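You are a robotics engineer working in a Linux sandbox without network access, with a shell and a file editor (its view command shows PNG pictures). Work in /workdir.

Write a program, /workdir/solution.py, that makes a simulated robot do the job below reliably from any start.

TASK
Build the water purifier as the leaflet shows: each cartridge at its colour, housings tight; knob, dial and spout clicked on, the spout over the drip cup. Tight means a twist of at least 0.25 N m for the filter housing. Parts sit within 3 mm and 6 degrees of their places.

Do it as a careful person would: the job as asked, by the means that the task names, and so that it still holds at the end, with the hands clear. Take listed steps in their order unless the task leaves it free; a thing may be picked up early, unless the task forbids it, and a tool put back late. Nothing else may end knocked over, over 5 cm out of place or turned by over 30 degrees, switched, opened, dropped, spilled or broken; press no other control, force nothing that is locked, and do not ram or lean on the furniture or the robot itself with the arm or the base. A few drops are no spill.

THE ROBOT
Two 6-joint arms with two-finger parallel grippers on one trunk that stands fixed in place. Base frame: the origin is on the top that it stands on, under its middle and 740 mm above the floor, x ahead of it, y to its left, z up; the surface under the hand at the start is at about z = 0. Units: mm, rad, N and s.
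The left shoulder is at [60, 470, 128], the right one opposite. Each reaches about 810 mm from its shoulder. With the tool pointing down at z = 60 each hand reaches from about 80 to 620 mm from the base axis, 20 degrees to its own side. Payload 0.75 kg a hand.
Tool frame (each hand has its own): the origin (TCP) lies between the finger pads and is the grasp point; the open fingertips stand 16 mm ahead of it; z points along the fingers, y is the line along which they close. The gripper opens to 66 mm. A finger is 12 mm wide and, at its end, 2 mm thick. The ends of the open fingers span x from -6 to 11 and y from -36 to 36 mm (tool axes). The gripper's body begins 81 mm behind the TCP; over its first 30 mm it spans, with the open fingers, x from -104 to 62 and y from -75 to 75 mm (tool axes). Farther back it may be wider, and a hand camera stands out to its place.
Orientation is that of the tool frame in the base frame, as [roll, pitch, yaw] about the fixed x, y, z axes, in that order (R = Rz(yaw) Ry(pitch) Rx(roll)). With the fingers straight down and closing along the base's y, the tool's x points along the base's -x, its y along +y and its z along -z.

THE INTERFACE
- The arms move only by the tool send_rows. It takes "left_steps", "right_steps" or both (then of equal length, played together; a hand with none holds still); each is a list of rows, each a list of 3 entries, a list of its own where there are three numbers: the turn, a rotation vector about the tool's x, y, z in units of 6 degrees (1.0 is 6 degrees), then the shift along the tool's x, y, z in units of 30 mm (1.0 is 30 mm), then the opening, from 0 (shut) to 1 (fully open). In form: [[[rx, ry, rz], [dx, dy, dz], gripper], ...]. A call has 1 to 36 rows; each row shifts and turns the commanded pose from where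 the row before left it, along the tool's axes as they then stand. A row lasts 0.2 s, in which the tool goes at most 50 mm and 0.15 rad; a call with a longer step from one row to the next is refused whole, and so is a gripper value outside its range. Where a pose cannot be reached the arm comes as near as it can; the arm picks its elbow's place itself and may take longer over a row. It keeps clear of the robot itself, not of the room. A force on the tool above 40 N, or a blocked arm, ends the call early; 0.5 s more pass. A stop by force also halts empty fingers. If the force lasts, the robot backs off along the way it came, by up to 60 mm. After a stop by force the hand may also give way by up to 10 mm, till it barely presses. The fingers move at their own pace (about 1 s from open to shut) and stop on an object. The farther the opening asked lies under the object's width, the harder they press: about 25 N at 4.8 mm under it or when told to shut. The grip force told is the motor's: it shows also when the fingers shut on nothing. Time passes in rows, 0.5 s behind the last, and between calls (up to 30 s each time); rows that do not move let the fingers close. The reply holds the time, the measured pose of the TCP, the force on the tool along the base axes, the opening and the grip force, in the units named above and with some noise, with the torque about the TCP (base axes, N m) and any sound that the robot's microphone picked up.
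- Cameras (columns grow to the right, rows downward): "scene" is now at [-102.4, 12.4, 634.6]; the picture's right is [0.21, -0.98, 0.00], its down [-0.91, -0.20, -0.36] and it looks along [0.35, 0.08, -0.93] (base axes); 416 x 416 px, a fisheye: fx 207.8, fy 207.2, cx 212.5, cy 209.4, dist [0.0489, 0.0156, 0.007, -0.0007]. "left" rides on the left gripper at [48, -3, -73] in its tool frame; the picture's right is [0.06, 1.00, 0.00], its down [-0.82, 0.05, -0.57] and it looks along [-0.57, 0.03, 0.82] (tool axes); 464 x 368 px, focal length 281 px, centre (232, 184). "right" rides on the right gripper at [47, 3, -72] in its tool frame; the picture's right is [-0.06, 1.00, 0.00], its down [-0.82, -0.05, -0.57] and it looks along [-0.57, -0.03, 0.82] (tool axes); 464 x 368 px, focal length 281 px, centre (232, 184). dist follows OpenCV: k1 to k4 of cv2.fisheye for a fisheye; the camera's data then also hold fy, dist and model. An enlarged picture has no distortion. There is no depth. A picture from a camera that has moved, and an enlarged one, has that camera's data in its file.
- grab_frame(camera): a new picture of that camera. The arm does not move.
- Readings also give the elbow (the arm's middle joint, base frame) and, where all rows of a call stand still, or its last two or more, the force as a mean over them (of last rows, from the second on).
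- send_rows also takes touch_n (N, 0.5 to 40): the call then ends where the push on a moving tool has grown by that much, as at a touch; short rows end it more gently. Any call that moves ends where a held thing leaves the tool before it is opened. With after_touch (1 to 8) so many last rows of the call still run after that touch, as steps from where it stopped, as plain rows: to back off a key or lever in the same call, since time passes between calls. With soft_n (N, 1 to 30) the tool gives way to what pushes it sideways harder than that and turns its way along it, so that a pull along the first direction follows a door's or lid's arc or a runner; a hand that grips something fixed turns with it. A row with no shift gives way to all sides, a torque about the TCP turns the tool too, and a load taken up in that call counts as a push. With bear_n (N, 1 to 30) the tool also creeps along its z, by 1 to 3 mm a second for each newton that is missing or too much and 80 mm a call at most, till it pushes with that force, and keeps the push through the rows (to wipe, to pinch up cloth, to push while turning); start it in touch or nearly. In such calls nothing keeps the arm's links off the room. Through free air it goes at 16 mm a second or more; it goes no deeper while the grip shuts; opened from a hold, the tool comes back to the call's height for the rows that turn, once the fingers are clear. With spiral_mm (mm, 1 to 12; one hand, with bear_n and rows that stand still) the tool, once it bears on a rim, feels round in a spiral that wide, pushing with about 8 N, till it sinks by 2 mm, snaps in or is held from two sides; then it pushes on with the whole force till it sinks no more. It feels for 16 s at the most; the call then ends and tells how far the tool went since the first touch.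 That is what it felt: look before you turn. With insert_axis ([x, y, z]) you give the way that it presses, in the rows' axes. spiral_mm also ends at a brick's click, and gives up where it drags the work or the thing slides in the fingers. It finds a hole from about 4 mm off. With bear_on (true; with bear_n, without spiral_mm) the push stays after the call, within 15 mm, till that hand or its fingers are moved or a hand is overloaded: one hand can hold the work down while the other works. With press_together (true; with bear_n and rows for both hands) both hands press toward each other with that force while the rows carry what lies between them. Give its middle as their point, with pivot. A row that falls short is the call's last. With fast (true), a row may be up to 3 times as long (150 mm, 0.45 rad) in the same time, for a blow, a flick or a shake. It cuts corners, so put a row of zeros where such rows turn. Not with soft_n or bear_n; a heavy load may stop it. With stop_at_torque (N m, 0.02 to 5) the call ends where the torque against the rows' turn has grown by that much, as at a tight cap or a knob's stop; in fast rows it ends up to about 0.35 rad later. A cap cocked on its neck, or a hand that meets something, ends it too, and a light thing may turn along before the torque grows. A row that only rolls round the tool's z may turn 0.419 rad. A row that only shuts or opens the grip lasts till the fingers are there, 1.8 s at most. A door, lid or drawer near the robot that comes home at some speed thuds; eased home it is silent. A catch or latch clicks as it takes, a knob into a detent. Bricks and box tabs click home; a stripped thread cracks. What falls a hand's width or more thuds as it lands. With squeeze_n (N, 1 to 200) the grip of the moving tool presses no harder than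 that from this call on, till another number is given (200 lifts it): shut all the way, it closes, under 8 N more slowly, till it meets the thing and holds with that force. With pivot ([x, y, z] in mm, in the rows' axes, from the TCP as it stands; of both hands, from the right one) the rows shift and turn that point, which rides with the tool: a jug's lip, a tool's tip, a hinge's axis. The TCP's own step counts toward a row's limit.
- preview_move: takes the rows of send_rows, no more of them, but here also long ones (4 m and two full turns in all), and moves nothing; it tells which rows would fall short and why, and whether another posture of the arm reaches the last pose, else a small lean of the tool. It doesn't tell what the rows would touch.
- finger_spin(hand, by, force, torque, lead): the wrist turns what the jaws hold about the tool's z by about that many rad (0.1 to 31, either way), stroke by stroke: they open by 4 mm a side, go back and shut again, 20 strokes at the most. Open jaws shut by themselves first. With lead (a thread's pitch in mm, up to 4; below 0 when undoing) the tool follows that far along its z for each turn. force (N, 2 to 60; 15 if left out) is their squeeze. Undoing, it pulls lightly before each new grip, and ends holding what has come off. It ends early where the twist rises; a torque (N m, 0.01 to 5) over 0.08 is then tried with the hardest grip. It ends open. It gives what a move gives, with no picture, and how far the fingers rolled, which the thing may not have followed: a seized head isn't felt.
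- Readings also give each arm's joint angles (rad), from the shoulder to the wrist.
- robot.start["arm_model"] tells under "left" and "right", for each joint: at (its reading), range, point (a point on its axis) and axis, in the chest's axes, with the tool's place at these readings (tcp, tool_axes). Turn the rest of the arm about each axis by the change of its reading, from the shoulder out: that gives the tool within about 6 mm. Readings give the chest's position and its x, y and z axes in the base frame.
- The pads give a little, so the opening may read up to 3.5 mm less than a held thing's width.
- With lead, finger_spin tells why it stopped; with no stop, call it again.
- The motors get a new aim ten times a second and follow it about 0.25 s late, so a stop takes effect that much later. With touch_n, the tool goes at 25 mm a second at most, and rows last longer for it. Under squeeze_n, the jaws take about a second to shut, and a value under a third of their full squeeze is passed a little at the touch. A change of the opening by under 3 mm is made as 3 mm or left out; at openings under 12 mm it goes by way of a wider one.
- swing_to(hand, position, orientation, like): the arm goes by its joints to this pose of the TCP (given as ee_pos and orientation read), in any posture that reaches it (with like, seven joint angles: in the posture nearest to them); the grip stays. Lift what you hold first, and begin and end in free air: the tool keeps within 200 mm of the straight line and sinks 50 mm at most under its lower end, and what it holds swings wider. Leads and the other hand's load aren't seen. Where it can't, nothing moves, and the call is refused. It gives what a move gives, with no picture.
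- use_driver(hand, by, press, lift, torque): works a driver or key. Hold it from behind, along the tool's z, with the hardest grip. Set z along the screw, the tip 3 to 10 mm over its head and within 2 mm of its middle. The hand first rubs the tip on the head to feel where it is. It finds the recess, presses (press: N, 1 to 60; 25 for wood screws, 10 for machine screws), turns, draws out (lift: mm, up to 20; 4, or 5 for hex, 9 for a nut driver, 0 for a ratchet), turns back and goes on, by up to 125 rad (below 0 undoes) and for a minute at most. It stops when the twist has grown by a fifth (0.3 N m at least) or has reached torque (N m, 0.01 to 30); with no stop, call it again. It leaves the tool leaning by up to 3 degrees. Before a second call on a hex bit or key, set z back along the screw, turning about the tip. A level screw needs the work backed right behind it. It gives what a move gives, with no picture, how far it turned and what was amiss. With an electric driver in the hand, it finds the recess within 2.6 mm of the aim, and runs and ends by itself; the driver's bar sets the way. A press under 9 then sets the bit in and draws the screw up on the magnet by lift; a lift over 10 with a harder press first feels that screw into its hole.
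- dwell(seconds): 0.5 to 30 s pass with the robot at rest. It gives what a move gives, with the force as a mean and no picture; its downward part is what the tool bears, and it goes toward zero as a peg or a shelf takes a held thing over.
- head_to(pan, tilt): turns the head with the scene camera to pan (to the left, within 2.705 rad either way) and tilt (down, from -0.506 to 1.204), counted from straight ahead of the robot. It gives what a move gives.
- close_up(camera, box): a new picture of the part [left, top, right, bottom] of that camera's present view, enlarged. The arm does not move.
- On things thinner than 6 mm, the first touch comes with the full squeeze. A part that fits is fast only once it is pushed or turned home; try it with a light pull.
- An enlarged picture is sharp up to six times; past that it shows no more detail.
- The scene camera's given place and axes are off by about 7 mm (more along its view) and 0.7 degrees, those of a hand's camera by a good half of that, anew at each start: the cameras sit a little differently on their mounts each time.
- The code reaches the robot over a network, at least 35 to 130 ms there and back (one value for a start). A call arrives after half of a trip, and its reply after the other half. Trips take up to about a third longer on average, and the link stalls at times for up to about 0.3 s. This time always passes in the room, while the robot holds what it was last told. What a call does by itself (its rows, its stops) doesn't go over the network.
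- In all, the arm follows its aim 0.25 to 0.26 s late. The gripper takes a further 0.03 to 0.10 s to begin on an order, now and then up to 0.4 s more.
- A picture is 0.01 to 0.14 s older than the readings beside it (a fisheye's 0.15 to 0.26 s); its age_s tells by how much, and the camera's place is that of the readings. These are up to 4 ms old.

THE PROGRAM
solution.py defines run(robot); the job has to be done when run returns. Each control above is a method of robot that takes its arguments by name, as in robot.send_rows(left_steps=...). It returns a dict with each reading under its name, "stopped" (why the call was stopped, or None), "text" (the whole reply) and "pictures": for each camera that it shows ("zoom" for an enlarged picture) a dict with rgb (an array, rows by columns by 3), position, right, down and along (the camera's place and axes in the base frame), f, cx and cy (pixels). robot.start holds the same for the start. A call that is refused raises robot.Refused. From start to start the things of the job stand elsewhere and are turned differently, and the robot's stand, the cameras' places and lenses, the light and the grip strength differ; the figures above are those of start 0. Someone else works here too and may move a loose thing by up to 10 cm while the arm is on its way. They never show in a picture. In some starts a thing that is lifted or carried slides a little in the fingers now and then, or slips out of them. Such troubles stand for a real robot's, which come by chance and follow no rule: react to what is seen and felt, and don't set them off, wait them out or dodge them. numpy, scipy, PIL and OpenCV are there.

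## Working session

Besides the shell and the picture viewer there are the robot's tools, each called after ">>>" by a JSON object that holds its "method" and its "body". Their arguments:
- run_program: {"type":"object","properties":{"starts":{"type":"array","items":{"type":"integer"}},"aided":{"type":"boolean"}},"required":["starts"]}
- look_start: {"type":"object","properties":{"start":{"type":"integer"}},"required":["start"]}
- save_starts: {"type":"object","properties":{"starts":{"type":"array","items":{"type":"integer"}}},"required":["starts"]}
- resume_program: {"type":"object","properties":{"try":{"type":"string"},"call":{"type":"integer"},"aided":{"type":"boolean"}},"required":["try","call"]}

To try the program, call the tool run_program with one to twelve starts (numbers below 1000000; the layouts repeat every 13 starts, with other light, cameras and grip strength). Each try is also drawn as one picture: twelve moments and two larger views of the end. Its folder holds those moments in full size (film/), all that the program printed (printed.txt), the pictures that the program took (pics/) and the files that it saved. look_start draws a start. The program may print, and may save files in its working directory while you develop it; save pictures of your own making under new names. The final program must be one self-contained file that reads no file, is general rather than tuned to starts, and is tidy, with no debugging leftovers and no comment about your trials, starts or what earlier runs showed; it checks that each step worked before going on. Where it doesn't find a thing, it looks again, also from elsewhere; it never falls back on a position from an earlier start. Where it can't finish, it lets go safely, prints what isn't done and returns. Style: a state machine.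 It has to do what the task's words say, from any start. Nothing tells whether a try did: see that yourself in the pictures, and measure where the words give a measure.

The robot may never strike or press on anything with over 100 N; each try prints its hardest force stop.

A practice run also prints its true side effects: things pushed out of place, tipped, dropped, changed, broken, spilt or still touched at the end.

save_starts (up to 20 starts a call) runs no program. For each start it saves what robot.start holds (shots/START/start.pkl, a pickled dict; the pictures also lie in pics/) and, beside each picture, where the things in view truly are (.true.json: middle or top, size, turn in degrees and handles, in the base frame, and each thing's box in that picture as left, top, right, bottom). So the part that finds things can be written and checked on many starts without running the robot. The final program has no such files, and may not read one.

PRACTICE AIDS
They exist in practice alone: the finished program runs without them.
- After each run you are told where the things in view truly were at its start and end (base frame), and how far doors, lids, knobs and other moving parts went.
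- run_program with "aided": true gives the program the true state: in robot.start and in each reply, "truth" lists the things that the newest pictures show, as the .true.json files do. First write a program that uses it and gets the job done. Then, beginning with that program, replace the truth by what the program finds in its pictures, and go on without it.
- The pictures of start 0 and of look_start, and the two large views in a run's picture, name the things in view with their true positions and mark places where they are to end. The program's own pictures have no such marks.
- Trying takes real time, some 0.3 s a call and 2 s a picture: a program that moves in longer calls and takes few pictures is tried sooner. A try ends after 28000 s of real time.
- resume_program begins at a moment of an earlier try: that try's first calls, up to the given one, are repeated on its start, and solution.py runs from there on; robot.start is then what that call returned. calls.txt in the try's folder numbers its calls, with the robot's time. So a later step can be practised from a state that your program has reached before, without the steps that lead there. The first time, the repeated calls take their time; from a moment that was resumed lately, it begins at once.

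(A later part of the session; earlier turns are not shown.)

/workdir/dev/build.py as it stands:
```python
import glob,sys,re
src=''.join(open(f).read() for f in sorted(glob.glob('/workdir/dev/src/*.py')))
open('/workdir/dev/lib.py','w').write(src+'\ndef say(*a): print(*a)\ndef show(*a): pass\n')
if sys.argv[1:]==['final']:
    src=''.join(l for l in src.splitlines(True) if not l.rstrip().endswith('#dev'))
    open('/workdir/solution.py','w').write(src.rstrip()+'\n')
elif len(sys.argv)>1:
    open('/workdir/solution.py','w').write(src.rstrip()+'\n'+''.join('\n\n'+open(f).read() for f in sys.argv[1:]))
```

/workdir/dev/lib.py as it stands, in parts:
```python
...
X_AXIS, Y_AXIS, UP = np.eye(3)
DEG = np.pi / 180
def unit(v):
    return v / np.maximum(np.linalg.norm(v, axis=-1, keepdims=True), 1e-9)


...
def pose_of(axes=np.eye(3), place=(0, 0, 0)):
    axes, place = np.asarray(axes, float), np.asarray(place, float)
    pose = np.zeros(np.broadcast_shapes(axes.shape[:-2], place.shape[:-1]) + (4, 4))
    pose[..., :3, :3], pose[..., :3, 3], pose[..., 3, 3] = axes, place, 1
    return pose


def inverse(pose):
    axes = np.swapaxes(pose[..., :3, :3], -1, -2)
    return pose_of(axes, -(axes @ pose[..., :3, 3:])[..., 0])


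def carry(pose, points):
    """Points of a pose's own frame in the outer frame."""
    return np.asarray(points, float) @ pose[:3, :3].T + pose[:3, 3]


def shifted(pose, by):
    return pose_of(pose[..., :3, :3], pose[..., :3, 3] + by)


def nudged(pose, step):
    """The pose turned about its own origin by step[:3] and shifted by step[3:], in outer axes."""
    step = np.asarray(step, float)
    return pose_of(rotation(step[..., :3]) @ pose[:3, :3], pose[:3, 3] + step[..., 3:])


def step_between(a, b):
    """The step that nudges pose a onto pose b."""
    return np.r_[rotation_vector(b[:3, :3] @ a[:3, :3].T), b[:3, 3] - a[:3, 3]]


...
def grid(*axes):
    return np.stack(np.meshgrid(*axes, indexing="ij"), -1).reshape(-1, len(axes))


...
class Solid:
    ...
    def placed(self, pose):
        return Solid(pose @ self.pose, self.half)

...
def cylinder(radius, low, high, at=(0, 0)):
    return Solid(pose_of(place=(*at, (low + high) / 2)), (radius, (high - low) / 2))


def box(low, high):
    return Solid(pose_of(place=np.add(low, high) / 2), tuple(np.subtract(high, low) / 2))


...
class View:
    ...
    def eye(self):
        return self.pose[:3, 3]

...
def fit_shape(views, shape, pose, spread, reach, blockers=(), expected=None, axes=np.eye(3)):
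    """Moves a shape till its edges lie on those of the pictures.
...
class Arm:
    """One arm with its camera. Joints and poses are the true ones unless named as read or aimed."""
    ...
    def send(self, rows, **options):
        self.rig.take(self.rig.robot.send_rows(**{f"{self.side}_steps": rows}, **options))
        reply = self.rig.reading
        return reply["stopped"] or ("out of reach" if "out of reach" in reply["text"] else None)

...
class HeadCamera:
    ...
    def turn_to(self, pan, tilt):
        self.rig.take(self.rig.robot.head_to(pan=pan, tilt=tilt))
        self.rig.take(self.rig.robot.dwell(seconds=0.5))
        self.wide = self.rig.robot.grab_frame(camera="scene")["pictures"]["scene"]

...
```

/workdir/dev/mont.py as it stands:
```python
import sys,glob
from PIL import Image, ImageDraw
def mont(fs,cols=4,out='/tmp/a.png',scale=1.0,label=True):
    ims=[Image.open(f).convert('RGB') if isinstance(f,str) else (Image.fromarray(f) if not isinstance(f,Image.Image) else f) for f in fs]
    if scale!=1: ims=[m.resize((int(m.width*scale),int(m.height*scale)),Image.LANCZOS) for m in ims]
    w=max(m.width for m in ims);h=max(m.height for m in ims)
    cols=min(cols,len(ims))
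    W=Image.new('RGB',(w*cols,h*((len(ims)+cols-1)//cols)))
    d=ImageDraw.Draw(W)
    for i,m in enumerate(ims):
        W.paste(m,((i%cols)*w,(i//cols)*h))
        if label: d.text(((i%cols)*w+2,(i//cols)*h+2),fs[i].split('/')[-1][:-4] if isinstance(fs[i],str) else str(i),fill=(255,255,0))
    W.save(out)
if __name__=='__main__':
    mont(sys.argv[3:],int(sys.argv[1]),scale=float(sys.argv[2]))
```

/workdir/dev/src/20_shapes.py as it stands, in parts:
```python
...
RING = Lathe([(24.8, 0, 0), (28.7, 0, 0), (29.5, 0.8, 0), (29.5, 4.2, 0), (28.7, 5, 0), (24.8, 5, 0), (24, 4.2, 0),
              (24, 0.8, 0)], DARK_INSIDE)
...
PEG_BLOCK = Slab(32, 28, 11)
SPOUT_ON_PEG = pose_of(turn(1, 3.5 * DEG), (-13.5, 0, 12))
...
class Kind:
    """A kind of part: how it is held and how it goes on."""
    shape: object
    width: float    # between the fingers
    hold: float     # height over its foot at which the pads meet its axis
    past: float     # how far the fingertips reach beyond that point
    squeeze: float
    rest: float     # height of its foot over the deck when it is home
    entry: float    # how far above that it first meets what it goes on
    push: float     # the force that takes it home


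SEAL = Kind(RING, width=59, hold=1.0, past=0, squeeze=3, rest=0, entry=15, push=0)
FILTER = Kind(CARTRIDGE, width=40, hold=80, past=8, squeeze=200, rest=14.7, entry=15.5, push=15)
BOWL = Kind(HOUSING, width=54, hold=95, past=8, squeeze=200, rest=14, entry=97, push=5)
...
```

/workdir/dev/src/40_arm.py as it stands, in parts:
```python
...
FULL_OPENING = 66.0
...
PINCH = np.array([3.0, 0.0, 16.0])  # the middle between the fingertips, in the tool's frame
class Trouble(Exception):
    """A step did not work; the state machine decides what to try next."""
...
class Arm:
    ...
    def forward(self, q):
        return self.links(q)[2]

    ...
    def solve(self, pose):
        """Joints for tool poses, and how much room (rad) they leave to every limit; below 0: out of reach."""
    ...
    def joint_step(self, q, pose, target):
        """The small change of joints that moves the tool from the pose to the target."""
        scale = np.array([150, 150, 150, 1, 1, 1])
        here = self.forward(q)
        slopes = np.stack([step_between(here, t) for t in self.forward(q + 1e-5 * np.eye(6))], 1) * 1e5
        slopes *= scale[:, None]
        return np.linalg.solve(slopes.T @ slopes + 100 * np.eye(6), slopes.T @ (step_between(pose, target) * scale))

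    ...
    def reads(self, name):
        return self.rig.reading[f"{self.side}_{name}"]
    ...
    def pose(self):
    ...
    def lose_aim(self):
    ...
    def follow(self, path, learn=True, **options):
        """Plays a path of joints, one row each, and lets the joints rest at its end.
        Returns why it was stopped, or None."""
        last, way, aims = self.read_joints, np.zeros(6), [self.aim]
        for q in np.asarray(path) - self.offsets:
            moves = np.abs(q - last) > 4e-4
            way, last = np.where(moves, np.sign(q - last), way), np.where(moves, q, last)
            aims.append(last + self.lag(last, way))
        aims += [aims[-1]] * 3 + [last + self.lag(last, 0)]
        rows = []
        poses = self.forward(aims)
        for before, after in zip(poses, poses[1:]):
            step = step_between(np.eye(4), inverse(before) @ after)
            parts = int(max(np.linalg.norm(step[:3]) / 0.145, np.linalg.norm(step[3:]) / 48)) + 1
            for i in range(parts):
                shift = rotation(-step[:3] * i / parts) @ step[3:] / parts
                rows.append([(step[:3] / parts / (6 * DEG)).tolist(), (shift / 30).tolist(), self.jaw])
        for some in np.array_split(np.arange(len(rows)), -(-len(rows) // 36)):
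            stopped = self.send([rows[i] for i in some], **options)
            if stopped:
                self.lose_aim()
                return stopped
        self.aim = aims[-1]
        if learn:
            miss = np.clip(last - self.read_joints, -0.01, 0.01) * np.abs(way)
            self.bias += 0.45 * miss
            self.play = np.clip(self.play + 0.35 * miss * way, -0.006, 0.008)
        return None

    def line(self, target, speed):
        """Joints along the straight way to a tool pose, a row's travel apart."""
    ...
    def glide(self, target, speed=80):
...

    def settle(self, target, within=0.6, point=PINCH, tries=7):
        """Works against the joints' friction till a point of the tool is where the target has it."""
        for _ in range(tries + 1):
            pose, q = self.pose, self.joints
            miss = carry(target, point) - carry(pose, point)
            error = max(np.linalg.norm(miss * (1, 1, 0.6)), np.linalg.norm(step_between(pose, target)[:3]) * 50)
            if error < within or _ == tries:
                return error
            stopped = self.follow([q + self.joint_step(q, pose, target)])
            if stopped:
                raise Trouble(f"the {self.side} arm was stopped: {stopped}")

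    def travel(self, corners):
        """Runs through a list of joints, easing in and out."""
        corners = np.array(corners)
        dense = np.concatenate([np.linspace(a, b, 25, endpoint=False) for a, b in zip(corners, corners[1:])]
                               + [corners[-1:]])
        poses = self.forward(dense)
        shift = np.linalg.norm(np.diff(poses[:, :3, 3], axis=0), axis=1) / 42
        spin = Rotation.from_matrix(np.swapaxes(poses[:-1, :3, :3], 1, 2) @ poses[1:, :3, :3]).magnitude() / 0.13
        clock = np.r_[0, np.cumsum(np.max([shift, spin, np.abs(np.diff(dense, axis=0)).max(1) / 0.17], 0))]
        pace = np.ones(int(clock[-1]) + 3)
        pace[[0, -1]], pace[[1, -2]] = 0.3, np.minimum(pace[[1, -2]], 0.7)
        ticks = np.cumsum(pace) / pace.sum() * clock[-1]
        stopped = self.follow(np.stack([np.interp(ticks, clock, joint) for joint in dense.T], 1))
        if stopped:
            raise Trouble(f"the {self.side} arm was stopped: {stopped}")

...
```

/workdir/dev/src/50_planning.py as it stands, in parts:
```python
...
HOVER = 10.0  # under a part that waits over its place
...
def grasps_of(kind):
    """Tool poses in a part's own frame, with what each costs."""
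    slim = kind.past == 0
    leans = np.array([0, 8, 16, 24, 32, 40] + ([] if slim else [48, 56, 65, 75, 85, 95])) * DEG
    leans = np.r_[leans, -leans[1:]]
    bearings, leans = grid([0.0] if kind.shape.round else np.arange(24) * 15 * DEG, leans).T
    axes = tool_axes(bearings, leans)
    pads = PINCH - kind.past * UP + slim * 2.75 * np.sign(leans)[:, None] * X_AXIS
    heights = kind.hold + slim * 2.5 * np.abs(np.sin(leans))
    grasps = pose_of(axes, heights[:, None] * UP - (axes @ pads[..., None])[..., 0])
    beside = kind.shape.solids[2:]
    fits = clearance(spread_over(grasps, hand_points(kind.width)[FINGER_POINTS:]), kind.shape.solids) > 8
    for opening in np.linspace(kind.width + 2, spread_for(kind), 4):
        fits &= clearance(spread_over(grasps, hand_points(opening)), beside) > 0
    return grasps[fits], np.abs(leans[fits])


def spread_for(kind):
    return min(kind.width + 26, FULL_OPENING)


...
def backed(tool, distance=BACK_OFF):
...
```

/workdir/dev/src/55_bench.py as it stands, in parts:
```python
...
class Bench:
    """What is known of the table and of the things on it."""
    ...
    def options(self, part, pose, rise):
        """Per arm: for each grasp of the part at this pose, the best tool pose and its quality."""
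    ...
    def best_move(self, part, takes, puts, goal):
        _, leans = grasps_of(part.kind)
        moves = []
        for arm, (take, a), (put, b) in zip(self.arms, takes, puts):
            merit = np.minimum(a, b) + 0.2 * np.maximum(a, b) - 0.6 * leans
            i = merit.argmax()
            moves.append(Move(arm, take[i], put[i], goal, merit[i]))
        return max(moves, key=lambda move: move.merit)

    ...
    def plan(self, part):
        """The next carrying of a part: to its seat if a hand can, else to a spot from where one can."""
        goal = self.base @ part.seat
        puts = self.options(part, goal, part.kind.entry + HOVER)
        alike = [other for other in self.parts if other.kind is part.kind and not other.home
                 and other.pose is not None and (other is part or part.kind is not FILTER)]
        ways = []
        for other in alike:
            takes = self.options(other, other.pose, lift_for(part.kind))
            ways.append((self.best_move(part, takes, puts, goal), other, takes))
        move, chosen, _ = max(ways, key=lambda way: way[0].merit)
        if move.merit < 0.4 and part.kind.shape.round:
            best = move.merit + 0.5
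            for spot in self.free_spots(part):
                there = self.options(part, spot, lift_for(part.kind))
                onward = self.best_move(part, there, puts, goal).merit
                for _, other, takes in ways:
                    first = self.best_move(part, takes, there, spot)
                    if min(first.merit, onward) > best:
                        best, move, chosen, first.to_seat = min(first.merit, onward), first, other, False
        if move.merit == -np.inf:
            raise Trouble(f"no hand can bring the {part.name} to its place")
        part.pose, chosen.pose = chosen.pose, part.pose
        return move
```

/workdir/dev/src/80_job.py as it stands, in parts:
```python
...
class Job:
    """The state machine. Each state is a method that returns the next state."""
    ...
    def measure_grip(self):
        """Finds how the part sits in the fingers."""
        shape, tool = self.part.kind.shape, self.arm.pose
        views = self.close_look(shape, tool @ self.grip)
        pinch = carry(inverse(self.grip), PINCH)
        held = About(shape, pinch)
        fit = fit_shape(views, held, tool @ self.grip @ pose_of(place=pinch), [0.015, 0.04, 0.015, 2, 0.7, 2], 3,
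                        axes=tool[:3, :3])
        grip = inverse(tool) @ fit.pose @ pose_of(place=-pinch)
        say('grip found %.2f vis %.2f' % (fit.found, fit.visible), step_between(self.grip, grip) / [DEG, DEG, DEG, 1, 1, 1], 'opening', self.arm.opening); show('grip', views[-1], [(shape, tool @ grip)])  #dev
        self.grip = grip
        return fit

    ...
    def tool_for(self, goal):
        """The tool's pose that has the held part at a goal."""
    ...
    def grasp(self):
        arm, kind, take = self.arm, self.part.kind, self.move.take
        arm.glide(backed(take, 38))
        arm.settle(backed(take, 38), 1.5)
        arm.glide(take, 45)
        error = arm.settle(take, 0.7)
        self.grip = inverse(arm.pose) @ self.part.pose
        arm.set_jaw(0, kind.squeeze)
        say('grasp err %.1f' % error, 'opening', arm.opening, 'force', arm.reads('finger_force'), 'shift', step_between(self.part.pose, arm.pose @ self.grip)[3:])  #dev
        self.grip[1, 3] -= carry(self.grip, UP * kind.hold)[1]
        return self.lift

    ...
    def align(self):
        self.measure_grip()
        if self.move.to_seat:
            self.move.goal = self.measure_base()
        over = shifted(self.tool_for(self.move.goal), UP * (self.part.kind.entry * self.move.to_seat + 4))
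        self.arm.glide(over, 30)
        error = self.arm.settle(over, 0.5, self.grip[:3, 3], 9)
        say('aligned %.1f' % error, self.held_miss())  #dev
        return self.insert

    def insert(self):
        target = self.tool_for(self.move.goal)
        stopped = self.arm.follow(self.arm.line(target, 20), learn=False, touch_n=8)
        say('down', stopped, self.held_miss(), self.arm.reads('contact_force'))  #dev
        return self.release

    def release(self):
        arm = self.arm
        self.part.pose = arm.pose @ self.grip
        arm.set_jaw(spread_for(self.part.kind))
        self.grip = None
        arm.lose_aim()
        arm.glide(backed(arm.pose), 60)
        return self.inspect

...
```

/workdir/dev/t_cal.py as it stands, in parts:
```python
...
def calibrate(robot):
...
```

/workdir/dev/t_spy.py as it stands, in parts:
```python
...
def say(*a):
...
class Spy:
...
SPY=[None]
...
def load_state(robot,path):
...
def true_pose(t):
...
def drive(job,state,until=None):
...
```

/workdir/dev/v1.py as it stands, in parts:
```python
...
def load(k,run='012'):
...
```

```bash
cd /workdir/dev; python3 - <<'E'
p='src/20_shapes.py'; s=open(p).read()
s=s.replace('''    push: float     # the force that takes it home
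''','''    push: float     # the force that takes it home
    wall: float = 0.0  # radius at which it is taken by its wall
    drop: float = 0.0  # how far over its rest it is let go
''')
s=s.replace("SEAL = Kind(RING, width=59, hold=1.0, past=0, squeeze=3, rest=0, entry=15, push=0)","SEAL = Kind(RING, width=5.5, hold=1.5, past=0, squeeze=200, rest=0, entry=16, push=0, wall=27, drop=14)")
open(p,'w').write(s)
p='src/50_planning.py'; s=open(p).read()
s=s.replace('''    bearings, leans = grid([0.0] if kind.shape.round else np.arange(24) * 15 * DEG, leans).T
''','''    bearings = [0.0] if kind.shape.round else np.arange(24) * 15 * DEG
    bearings, leans, aside = grid(bearings, leans, np.unique([-kind.wall, kind.wall])).T
''')
s=s.replace("* X_AXIS\n    heights","* X_AXIS + aside[:, None] * Y_AXIS\n    heights")
s=s.replace("return min(kind.width + 26, FULL_OPENING)","return min(kind.width + (16 if kind.wall else 26), FULL_OPENING)")
open(p,'w').write(s)
p='src/55_bench.py'; s=open(p).read()
s=s.replace("puts = self.options(part, goal, part.kind.entry + HOVER)","puts = self.options(part, shifted(goal, UP * part.kind.drop), part.kind.entry + HOVER - part.kind.drop)")
s=s.replace("- 0.6 * leans","- (3.0 if part.kind.wall else 0.6) * leans")
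open(p,'w').write(s)
p='src/40_arm.py'; s=open(p).read()
old=s[s.index("    def settle(self"):s.index("    def travel(self")]
s=s.replace(old,'''    def settle(self, target, within=0.8, point=PINCH, tries=8):
        """Works against the joints' friction till a point of the tool is where the target has it."""
        for _ in range(tries + 1):
            q = self.joints
            miss = carry(target, point) - carry(self.pose, point)
            askew = np.linalg.norm(step_between(self.pose, target)[:3]) > 0.015
            if np.linalg.norm(miss) < within and not askew or _ == tries:
                return np.linalg.norm(miss)
            step = self.joint_step(q, self.pose, target)
            if not askew:
                slopes = (self.forward(q + 1e-5 * np.eye(6)[:3]) - self.forward(q))[:, :3] @ np.r_[point, 1] * 1e5
                step = np.r_[np.linalg.solve(slopes @ slopes.T + 400 * np.eye(3), slopes @ miss), 0, 0, 0]
                step[np.abs(step) < 8e-4] = 0
            stopped = self.follow([q + step])
            if stopped:
                raise Trouble(f"the {self.side} arm was stopped: {stopped}")

''')
s=s.replace("aims += [aims[-1]] * 3 + [last","aims += [aims[-1]] * 2 + [last")
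open(p,'w').write(s)
p='src/80_job.py'; s=open(p).read()
s=s.replace("        self.grip[1, 3] -= carry(self.grip, UP * kind.hold)[1]\n","        self.grip[1, 3] += carry(inverse(take) @ self.part.pose - self.grip, UP * kind.hold)[1]\n")
s=s.replace("error = arm.settle(take, 0.7)","error = arm.settle(take, 1.0)")
s=s.replace("arm.settle(backed(take, 38), 1.5)","arm.settle(backed(take, 38), 2.5)")
s=s.replace('''        fit = fit_shape(views, held, tool @ self.grip @ pose_of(place=pinch), [0.015, 0.04, 0.015, 2, 0.7, 2], 3,
                        axes=tool[:3, :3])''','''        sway = 0.05 if self.part.kind.wall else 0.015
        fit = fit_shape(views, held, tool @ self.grip @ pose_of(place=pinch), [sway, 0.04, sway, 2, 0.7, 2], 3,
                        axes=tool[:3, :3])''')
s=s.replace('''        over = shifted(self.tool_for''','''        if self.part.kind is SEAL:
            return self.hook_ring
        over = shifted(self.tool_for''')
s=s.replace('''    def insert(self):''','''    def hook_ring(self):
        """Dips the ring's free side over the head, draws it against the head and lowers the held side."""
        arm, goal = self.arm, self.move.goal
        tool = self.tool_for(goal)
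        side = unit((carry(tool, PINCH) - goal[:3, 3]) * (1, 1, 0))
        wall = pose_of(place=goal[:3, 3] + side * SEAL.wall)

        def at(height, beyond, tilt):
            step = np.r_[np.cross(side, UP) * tilt * DEG, UP * (SEAL.entry + height) - side * beyond]
            return nudged(wall, step) @ inverse(wall) @ tool

        def where(tag): P = arm.pose @ self.grip; d = P[:3, 3] - goal[:3, 3]; say(tag, 'beyond %.1f lat %.1f near h %.1f tilt %.1f' % (-d @ side, d @ np.cross(UP, side), d[2] - 16 + 27 * np.sin(np.arcsin(-P[:3, 2] @ side)), np.arcsin(-P[:3, 2] @ side) / DEG), arm.reads('contact_force'))  #dev
        arm.glide(at(10, 2.5, 7), 30)
        arm.settle(at(10, 2.5, 7), 1.0, self.grip[:3, 3]); where('over')
        arm.follow(arm.line(at(1.5, 2.5, 7), 15), learn=False); where('dip'); self.measure_grip()
        arm.follow(arm.line(at(1.5, -2, 7), 10), learn=False); where('pull'); self.measure_grip()
        arm.follow(arm.line(at(-3.5, -1, 3), 10), learn=False); where('down'); self.measure_grip()
        return self.release

    def insert(self):''')
s=s.replace("        arm.lose_aim()\n        arm.glide(backed","        arm.glide(backed")
open(p,'w').write(s)
E
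cat > t4.py <<'E'
def setup(robot):
    robot=SPY[0]=Spy(robot); rig,head,cal=calibrate(robot)
    head.turn_to(0,1.0); T=list(robot.truth); bench=Bench(rig.arms,cal.base)
    fix=cal.base@inverse(true_pose([t for t in T if 'base' in t['name']][0]))
    for p in bench.parts:
        n={'spout':'swan-neck spout'}.get(p.name,p.name.rstrip(' 123')); t=[t for t in T if t['name']==n][0]; T.remove(t); p.pose=fix@true_pose(t)
    bench.fixtures['board']=[cylinder(48,0,13,p.pose[:2,3]) for p in bench.parts[:3]]
    bench.fixtures['peg']=[s.placed(bench.parts[-1].pose@inverse(SPOUT_ON_PEG)) for s in PEG_BLOCK.solids]
    bench.fixtures['leaflet']=[box((560,-250,0),(700,250,260))]
    return Job(rig,head,bench)
E
cat > e1.py <<'E'
def run(robot):
    job,state=load_state(robot,'/workdir/runs/014_start14/s0042_choose.pkl')
    drive(job,state,lambda j,s: s=='plan' and j.part.kind is BOWL)
E
python3 build.py t_spy.py e1.py
```

```text
(no output)
```

>>> {"method": "resume_program", "body": {"try": "014_start14", "call": 42, "aided": true}}

```text
start 14: the program ran to its end; ended at 376 s after 193 calls; force stops 0; side effects: none; picture: runs/018_start14/film.png
truly, at the start (base frame, mm): purifier base middle [243.0, -9.0, 28.0], turned 87.0 degrees; sealing ring middle [394.0, 170.0, 17.0], turned -93.0 degrees; sediment cartridge middle [324.0, -387.0, 48.0], turned -77.0 degrees; sealing ring middle [399.0, 260.0, 17.0], turned -93.0 degrees; carbon cartridge middle [311.0, -448.0, 48.0], turned -93.0 degrees; sealing ring middle [405.0, 350.0, 17.0], turned -93.0 degrees; membrane cartridge middle [344.0, -317.0, 48.0], turned 93.0 degrees; spout collar middle [487.0, -50.0, 5.0], turned 112.0 degrees; drip cup middle [196.0, -439.0, 11.0],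 turned 104.0 degrees; drip grille middle [504.0, 209.0, 5.0], turned -167.0 degrees; filter housing middle [457.0, -195.0, 29.0], turned 67.0 degrees; filter housing middle [453.0, -311.0, 29.0], turned 4.0 degrees; filter housing middle [415.0, -480.0, 29.0], turned 157.0 degrees; swan-neck spout middle [291.0, -237.0, 73.0], turned -80.0 degrees; flow knob middle [476.0, -382.0, 10.0], turned 127.0 degrees; month dial middle [126.0, -290.0, 7.0], turned 80.0 degrees
truly, at the end (base frame, mm): purifier base middle [243.0, -9.0, 28.0], turned 87.0 degrees; sealing ring middle [212.0, 46.0, 29.0], turned 76.0 degrees; sediment cartridge middle [203.0, -121.0, 90.0], turned -65.0 degrees; sealing ring middle [204.0, -122.0, 29.0], turned 24.0 degrees; carbon cartridge middle [209.0, -38.0, 90.0], turned -36.0 degrees; sealing ring middle [208.0, -38.0, 29.0], turned -63.0 degrees; membrane cartridge middle [212.0, 46.0, 90.0], turned -163.0 degrees; drip cup middle [196.0, -439.0, 11.0], turned 104.0 degrees; drip grille middle [504.0, 209.0, 5.0], turned -167.0 degrees; filter housing middle [457.0, -195.0, 29.0], turned 67.0 degrees; filter housing middle [453.0, -311.0, 29.0], turned 4.0 degrees; filter housing middle [415.0, -480.0, 29.0], turned 157.0 degrees; swan-neck spout middle [291.0, -237.0, 73.0], turned -80.0 degrees; month dial middle [126.0, -290.0, 7.0], turned 80.0 degrees; peg block middle [313.0, -234.0, 14.0], turned -80.0 degrees; ribbed board middle [399.0, 260.0, 7.0], turned -93.0 degrees
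```

```bash
cd /workdir/runs/; cd $(ls -d * | tail -1); grep -v "^--" log.txt | cut -c1-200; python3 /workdir/dev/mont.py 8 0.4 $(ls v*.jpg | head -24)
```

```text
PLAN sealing ring 1 left merit -0.47 seat leans 31.999999999999986 31.999999999999986
sight sealing ring 1 found 0.88 vis 0.49 [-0.28  0.1   0.01 -2.53  1.11 -0.94]
grasp err 0.6 opening 4.4 force 32.3 shift [-0.21  0.23  0.22]
grip found 0.91 vis 0.59 [ 2.46  0.77 -0.29  0.21  0.89 -1.39] opening 4.4
grip found 0.95 vis 0.59 [-0.16  0.33 -0.66 -0.22 -1.68 -0.81] opening 4.4
base found 0.75 vis 0.07 [-0.04 -0.04 -0.1  -0.73 -0.37  0.8 ] sd [0.15 0.18 0.32]
over beyond 2.4 lat 0.5 near h 10.7 tilt 7.0 [3.8, -8.7, -0.3]
dip beyond 2.6 lat -0.2 near h 0.3 tilt 7.0 [4.0, -9.6, -0.1]
grip found 0.87 vis 0.58 [0.43 0.12 0.2  0.09 0.78 0.31] opening 4.4
pull beyond -0.7 lat -0.4 near h 0.3 tilt 6.3 [-4.4, 10.0, -0.2]
grip found 0.76 vis 0.57 [ 0.3   0.15  0.03  0.28 -0.13 -0.31] opening 4.4
down beyond -0.4 lat -0.1 near h -2.4 tilt 2.4 [0.3, 1.8, 0.3]
grip found 0.67 vis 0.56 [-1.36 -0.15  1.09  0.29  0.17 -0.02] opening 4.4
sight sealing ring 1 found 1.00 vis 0.12 [-0.03 -0.03 -0.   -0.13 -0.04 -0.98]
TRUTH [-115.   33.] z[26.0, 31.0] tilt 0 yaw -63 base [243.0, -9.0, 28.0] 87.0
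PLAN sealing ring 2 left merit -0.33 seat leans 31.999999999999986 31.999999999999986
sight sealing ring 2 found 0.79 vis 0.45 [-0.14 -0.21  0.   -4.05  0.26 -1.36]
grasp err 0.8 opening 4.4 force 31.6 shift [-0.95  0.12  0.48]
grip found 0.94 vis 0.57 [ 1.25  0.16 -0.53 -0.46  0.27 -1.01] opening 4.4
grip found 0.97 vis 0.56 [ 0.1   0.09 -0.14  0.1  -0.45 -0.14] opening 4.4
base found 0.88 vis 0.23 [-0.19 -0.1   0.05 -0.84 -0.13  0.77] sd [0.12 0.2  0.26]
over beyond 2.9 lat -0.5 near h 10.1 tilt 7.3 [-1.7, 3.1, -1.0]
dip beyond 2.5 lat -0.3 near h 0.2 tilt 6.9 [-2.3, 1.5, -0.7]
grip found 0.91 vis 0.57 [ 0.52 -0.01 -0.32 -0.13 -0.08 -0.29] opening 4.4
pull beyond -0.2 lat -0.4 near h -0.3 tilt 6.1 [-3.2, 5.4, -2.2]
grip found 0.71 vis 0.54 [ 0.08  0.24 -0.09  0.21  0.03  0.3 ] opening 4.4
down beyond -0.1 lat -0.9 near h -1.9 tilt 2.4 [-1.0, 2.7, 0.8]
grip found 0.81 vis 0.56 [-0.73 -0.27  0.32 -0.18  0.27  0.2 ] opening 4.4
sight sealing ring 2 found 1.00 vis 0.13 [-0.   -0.01  0.    0.16 -0.32 -1.13]
TRUTH [-115.   33.] z[26.0, 31.0] tilt 0 yaw -63 ; [-31.  33.] z[26.0, 31.0] tilt 0 yaw -150 base [243.0, -9.0, 28.0] 87.0
PLAN sealing ring 3 left merit -0.22 seat leans 31.999999999999986 31.999999999999986
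sight sealing ring 3 found 0.90 vis 0.51 [-0.15  0.13  0.   -2.39  1.11 -0.63]
grasp err 0.6 opening 4.7 force 32.2 shift [-0.24 -0.22 -0.06]
grip found 0.97 vis 0.57 [ 1.47  0.19  0.08 -0.35  1.45 -0.23] opening 4.7
grip found 0.94 vis 0.58 [-0.3   0.03 -0.32 -0.15 -1.5  -1.18] opening 4.7
base found 0.83 vis 0.21 [ 0.05 -0.04  0.   -1.02 -0.5   0.78] sd [0.06 0.16 0.2 ]
over beyond 2.0 lat -0.4 near h 9.9 tilt 7.2 [0.7, -4.1, -0.3]
dip beyond 2.7 lat 0.2 near h 0.7 tilt 7.2 [-0.9, -0.8, -0.8]
grip found 0.89 vis 0.56 [ 0.3  -0.1  -0.29 -0.12 -0.03  0.03] opening 4.4
pull beyond 1.1 lat 0.4 near h 0.1 tilt 6.2 [-1.4, 1.1, -1.5]
grip found 0.82 vis 0.56 [ 0.06  0.02  0.35 -0.41  1.02  0.22] opening 4.4
down beyond -1.4 lat -1.4 near h -0.8 tilt 2.7 [1.6, -1.9, 1.9]
grip found 0.91 vis 0.56 [ 0.52  0.18 -0.4   0.41 -0.88 -0.51] opening 4.4
sight sealing ring 3 found 1.00 vis 0.13 [-0.02 -0.06 -0.    0.43 -0.57 -0.7 ]
TRUTH [53. 34.] z[26.0, 31.0] tilt 0 yaw -11 ; [-115.   33.] z[26.0, 31.0] tilt 0 yaw -63 ; [-31.  33.] z[26.0, 31.0] tilt 0 yaw -150 base [243.0, -9.0, 28.0] 87.0
PLAN sediment cartridge right merit 2.13 seat leans 0.0 0.0
sight sediment cartridge found 0.98 vis 1.00 [ 0.01 -0.1   0.   -2.58 -2.11 -1.19]
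grasp err 0.9 opening 38.2 force 31.8 shift [ 0.27 -0.54 -0.1 ]
grip found 0.95 vis 0.77 [-0.05 -0.01  0.   -0.03 -0.41  0.58] opening 38.2
grip found 0.81 vis 0.77 [ 0.05  0.09 -0.    0.04 -0.64  0.48] opening 38.2
base found 0.78 vis 0.41 [-0.18  0.13 -0.1   0.59  0.49  0.39] sd [0.2  0.16 0.45]
aligned 0.7 [ 0.63 -0.04 19.71]
down None [-0.27 -0.36  0.19] [2.2, 3.8, 3.0]
sight sediment cartridge found 0.82 vis 1.00 [ 0.4  -0.28  0.01 -0.41  0.26  1.02]
TRUTH [-114.   34.] z[42.0, 137.0] tilt 0 yaw -152 base [243.0, -9.0, 28.0] 87.0
PLAN carbon cartridge right merit 1.97 seat leans 0.0 0.0
sight carbon cartridge found 0.92 vis 1.00 [-0.2  -0.07  0.   -3.29 -2.86 -1.95]
grasp err 0.9 opening 38.5 force 32.1 shift [ 0.  -0.   0.1]
grip found 0.97 vis 0.78 [ 0.26 -0.17  0.   -0.24 -0.65  0.61] opening 38.5
grip found 0.80 vis 0.78 [-0.19  1.09  0.    0.32 -0.44  1.11] opening 38.5
base found 0.79 vis 0.20 [-0.04  0.17 -0.07  1.4   0.76 -0.83] sd [0.17 0.21 0.38]
aligned 0.5 [-0.25 -0.15 19.87]
down stopped in row 8 (right hand): the force on the tool changed by as much as was asked; the commanded pose now lies on the row's line, as far along as the tool got [0.35 0.64 0.34] [1.4, 3.1, 2.2]
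sight carbon cartridge found 0.78 vis 0.88 [ 0.47 -0.48 -0.03  0.72  0.13  1.21]
TRUTH [-31.  32.] z[42.0, 137.0] tilt 0 yaw -123 base [243.0, -9.0, 28.0] 87.0
PLAN membrane cartridge right merit 1.82 seat leans 15.999999999999993 15.999999999999993
sight membrane cartridge found 0.97 vis 0.95 [ 0.06 -0.47 -0.01 -2.05 -1.6  -2.19]
grasp err 0.7 opening 38.5 force 32.2 shift [-0.97  1.03 -0.19]
grip found 0.98 vis 0.73 [-0.15 -0.45  0.03 -0.55  0.04 -0.4 ] opening 38.5
grip found 0.83 vis 0.73 [-0.17  1.18  0.    0.51 -0.61  0.92] opening 38.5
base found 0.66 vis 0.13 [-0.06  0.2  -0.32  0.47  0.42 -0.34] sd [0.22 0.33 0.44]
aligned 1.1 [-0.34 -0.98 19.09]
down None [-1.98  3.57  2.41] [-3.0, -3.0, -2.5]
sight membrane cartridge found 0.83 vis 0.85 [-0.15 -0.72  0.04  0.75  1.19 -0.75]
TRUTH [53. 34.] z[42.0, 137.0] tilt 0 yaw -250 base [243.0, -9.0, 28.0] 87.0
```

View /tmp/a.png

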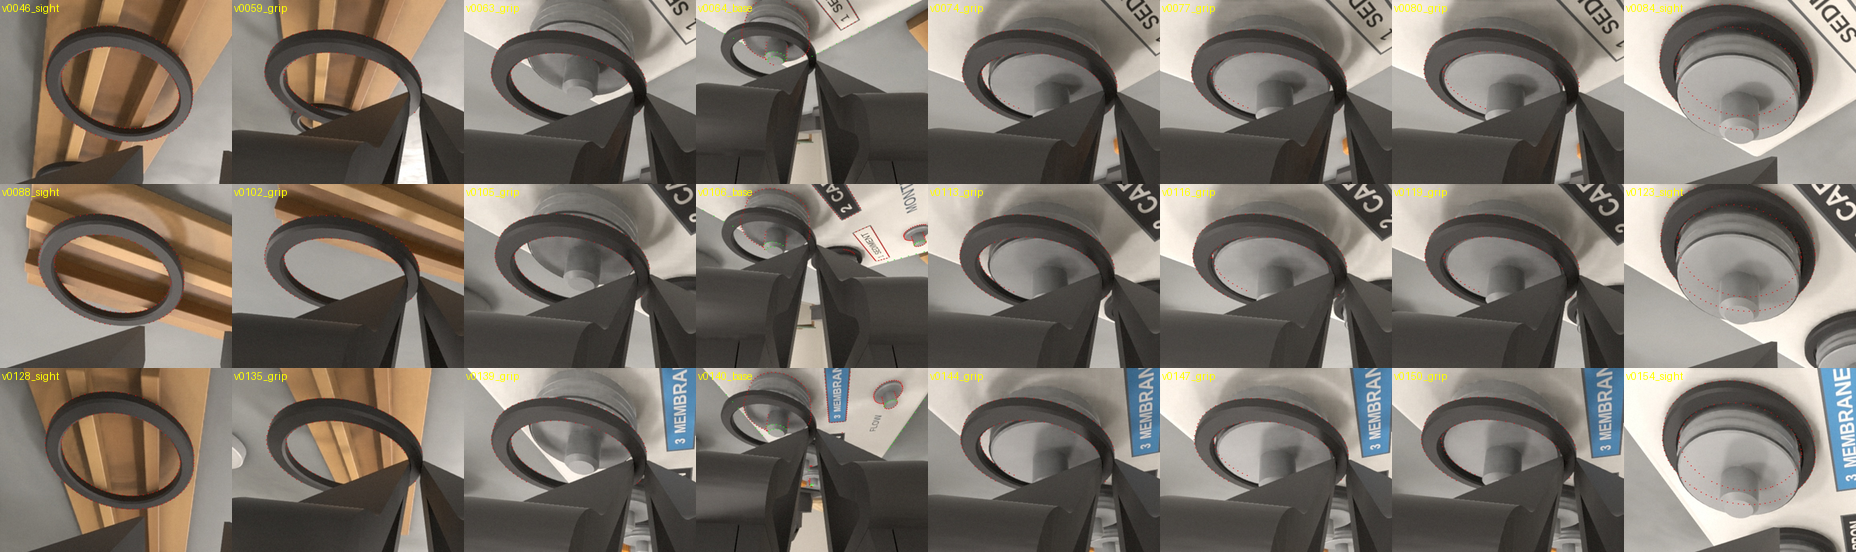

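```bash
cd /workdir/runs/018_start14; ls v*.jpg | tail -15 | tr '\n' ' '; python3 /workdir/dev/mont.py 3 0.9 $(ls v*.jpg | tail -4 | head -3) $(ls v*.jpg | tail -14 | head -3); tail -22 texts.txt | cut -c1-300
```

```text
v0159_sight.jpg v0167_grip.jpg v0169_grip.jpg v0170_base.jpg v0185_sight.jpg v0189_sight.jpg v0197_grip.jpg v0199_grip.jpg v0200_base.jpg v0207_sight.jpg v0212_sight.jpg v0217_grip.jpg v0219_grip.jpg v0220_base.jpg v0235_sight.jpg 222 send_rows {'right_steps': 4} 358.8 right joints allow a turn about the tool's z of: [4.014, -1.92]
223 send_rows {'right_steps': 4} 360.2 right joints allow a turn about the tool's z of: [4.014, -1.92]
224 send_rows {'right_steps': 4} 361.6 right joints allow a turn about the tool's z of: [4.014, -1.92]
225 send_rows {'right_steps': 4} 363.0 right joints allow a turn about the tool's z of: [4.014, -1.92]
226 send_rows {'right_steps': 4} 364.6 right joints allow a turn about the tool's z of: [4.014, -1.92]
227 send_rows {'right_steps': 4} 365.9 right joints allow a turn about the tool's z of: [4.014, -1.92]
228 send_rows {'right_steps': 4} 367.3 right joints allow a turn about the tool's z of: [4.014, -1.92]
229 send_rows {'right_steps': 4} 368.7 right joints allow a turn about the tool's z of: [4.014, -1.92]
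230 send_rows {'right_steps': 4} 370.1 right joints allow a turn about the tool's z of: [4.014, -1.92]
# aligned 1.1 [-0.34 -0.98 19.09]
# -- 230 insert 370
231 send_rows {'right_steps': 8, 'touch_n': 8} 372.6 right joints allow a turn about the tool's z of: [4.014, -1.92]
# down None [-1.98  3.57  2.41] [-3.0, -3.0, -2.5]
# -- 231 release 373
232 send_rows {'right_steps': 1, 'squeeze_n': 200} 373.8 right joints allow a turn about the tool's z of: [4.014, -1.92]
233 send_rows {'right_steps': 8} 376.2 right joints allow a turn about the tool's z of: [4.014, -1.92]
# -- 233 inspect 376
234 grab_frame {'camera': 'right'} None 
235 close_up {'camera': 'right', 'box': [95, 0, 369, 217]} None 
# sight membrane cartridge found 0.83 vis 0.85 [-0.15 -0.72  0.04  0.75  1.19 -0.75]
# TRUTH [53. 34.] z[42.0, 137.0] tilt 0 yaw -250 base [243.0, -9.0, 28.0] 87.0
# -- 235 choose 376
```

View /tmp/a.png

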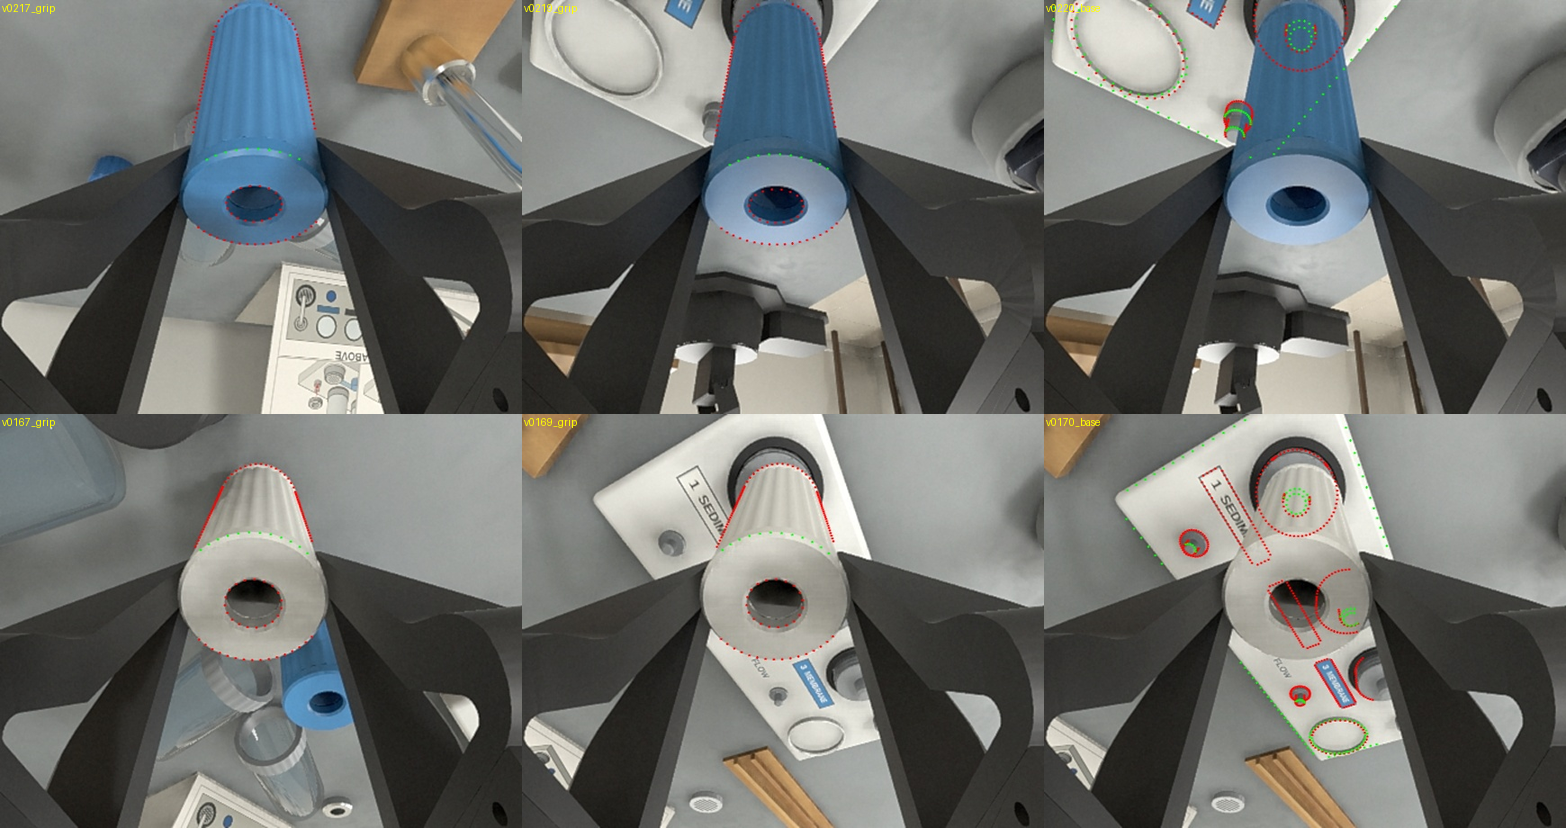

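```bash
cd /workdir/dev; cat > e1.py <<'E'
def run(robot):
    job,state=load_state(robot,'/workdir/runs/014_start14/s0154_align.pkl'); robot=SPY[0]
    arm=job.arm; rs=np.random.default_rng(0); out=[]
    q0=arm.joints-np.array([0,.08,0,0,0,0])
    arm.follow([q0],learn=False); a0=arm.aim.copy(); way=np.ones(6)
    for k in range(150):
        way=np.where(rs.random(6)<.12,-way,way); way=np.where(np.abs(arm.aim-a0)>.03,-np.sign(arm.aim-a0),way)
        aim=arm.aim+way*rs.uniform(0,.006,6)
        step=step_between(np.eye(4),inverse(arm.forward(arm.aim))@arm.forward(aim)); arm.aim=aim
        arm.send([[(step[:3]/(6*DEG)).tolist(),(step[3:]/30).tolist(),0]]+[[[0,0,0],[0,0,0],0]]*3)
        out.append(dict(q=arm.read_joints,aim=aim,F=arm.reads('contact_force'),M=arm.reads('moment')))
    pickle.dump(out,open('out.pkl','wb'))
E
python3 build.py t_spy.py e1.py
```

```text
(no output)
```

>>> {"method": "resume_program", "body": {"try": "014_start14", "call": 154}}

```text
start 14: the program ran to its end; ended at 407 s after 151 calls; force stops 0; side effects: pur filter0 is still touched; picture: runs/019_start14/film.png
truly, at the start (base frame, mm): purifier base middle [243.0, -9.0, 28.0], turned 87.0 degrees; sealing ring middle [394.0, 170.0, 17.0], turned -93.0 degrees; sediment cartridge middle [324.0, -387.0, 48.0], turned -77.0 degrees; sealing ring middle [399.0, 260.0, 17.0], turned -93.0 degrees; carbon cartridge middle [311.0, -448.0, 48.0], turned -93.0 degrees; sealing ring middle [405.0, 350.0, 17.0], turned -93.0 degrees; membrane cartridge middle [344.0, -317.0, 48.0], turned 93.0 degrees; spout collar middle [487.0, -50.0, 5.0], turned 112.0 degrees; drip cup middle [196.0, -439.0, 11.0], turned 104.0 degrees; drip grille middle [504.0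, 209.0, 5.0], turned -167.0 degrees; filter housing middle [457.0, -195.0, 29.0], turned 67.0 degrees; filter housing middle [453.0, -311.0, 29.0], turned 4.0 degrees; filter housing middle [415.0, -480.0, 29.0], turned 157.0 degrees; swan-neck spout middle [291.0, -237.0, 73.0], turned -80.0 degrees; flow knob middle [476.0, -382.0, 10.0], turned 127.0 degrees; month dial middle [126.0, -290.0, 7.0], turned 80.0 degrees
truly, at the end (base frame, mm): purifier base middle [243.0, -9.0, 28.0], turned 87.0 degrees; sealing ring middle [204.0, -122.0, 29.0], turned 137.0 degrees; sediment cartridge middle [186.0, -117.0, 138.0], turned -65.0 degrees; sealing ring middle [211.0, 46.0, 38.0], turned -41.0 degrees; carbon cartridge middle [311.0, -448.0, 48.0], turned -93.0 degrees; sealing ring middle [404.0, 350.0, 17.0], turned -92.0 degrees; membrane cartridge middle [344.0, -317.0, 48.0], turned 93.0 degrees; drip cup middle [196.0, -439.0, 11.0], turned 104.0 degrees; drip grille middle [504.0, 209.0, 5.0], turned -167.0 degrees; filter housing middle [453.0, -311.0, 29.0], turned 4.0 degrees; swan-neck spout middle [291.0, -237.0, 73.0], turned -80.0 degrees; month dial middle [126.0, -290.0, 7.0], turned 80.0 degrees; peg block middle [313.0, -234.0, 14.0], turned -80.0 degrees; ribbed board middle [399.0, 260.0, 7.0], turned -93.0 degrees
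```

```bash
cd /workdir/dev; cat > a1.py <<'E'
from lib import *
import pickle,glob
np.set_printoptions(precision=2,suppress=True,linewidth=200)
O=pickle.load(open(sorted(glob.glob('/workdir/runs/*/out.pkl'))[-1],'rb'))
class R: reading=pickle.load(open('/workdir/shots/1/start.pkl','rb'))
a=Arm(R,'right')
q=np.array([o['q'] for o in O]); aim=np.array([o['aim'] for o in O])
tau=[]
for o in O:
    h=a.forward(o['q']); J=np.stack([step_between(h,t) for t in a.forward(o['q']+1e-5*np.eye(6))],1)*1e5
    tau.append(-J.T@np.r_[o['M'],np.array(o['F'])/1000])
tau=np.array(tau); im=np.full((900,1600,3),255,'u1')
for j in range(6):
    e=(aim-q)[:,j]*1e3; M=np.c_[np.ones(len(e)),e]; c=np.linalg.lstsq(M,tau[:,j],rcond=None)[0]
    print(j,'kp',round(c[1]*1e3,1),'neutral',round(-c[0]/c[1],1),'res mrad',(np.std(tau[:,j]-M@c)/c[1]).round(2),'tau range',np.percentile(tau[:,j],[3,97]))
    x0,y0=(j%3)*530+265,(j//3)*450+225
    P=np.c_[x0+(aim[:,j]-aim[:,j].mean())*6500,y0-(q[:,j]-q[:,j].mean())*6500]
    cv2.polylines(im,[P.astype('i4')],False,(0,0,255),1,cv2.LINE_AA)
    for p in P: cv2.circle(im,tuple(p.astype(int).tolist()),2,(0,0,0),-1)
cv2.imwrite('/tmp/a.png',im)
E
python3 a1.py
```

```text
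0 kp 31.8 neutral -1.5 res mrad 6.71 tau range [-0.42  0.5 ]
1 kp 31.0 neutral 2.2 res mrad 15.1 tau range [-1.38  0.52]
2 kp 179.7 neutral -14.8 res mrad 4.82 tau range [-2.22  2.08]
3 kp 8.5 neutral -3.7 res mrad 18.41 tau range [-0.28  0.28]
4 kp 76.2 neutral -2.2 res mrad 10.06 tau range [-1.21  1.48]
5 kp 9.8 neutral 2.5 res mrad 5.55 tau range [-0.11  0.1 ]
```

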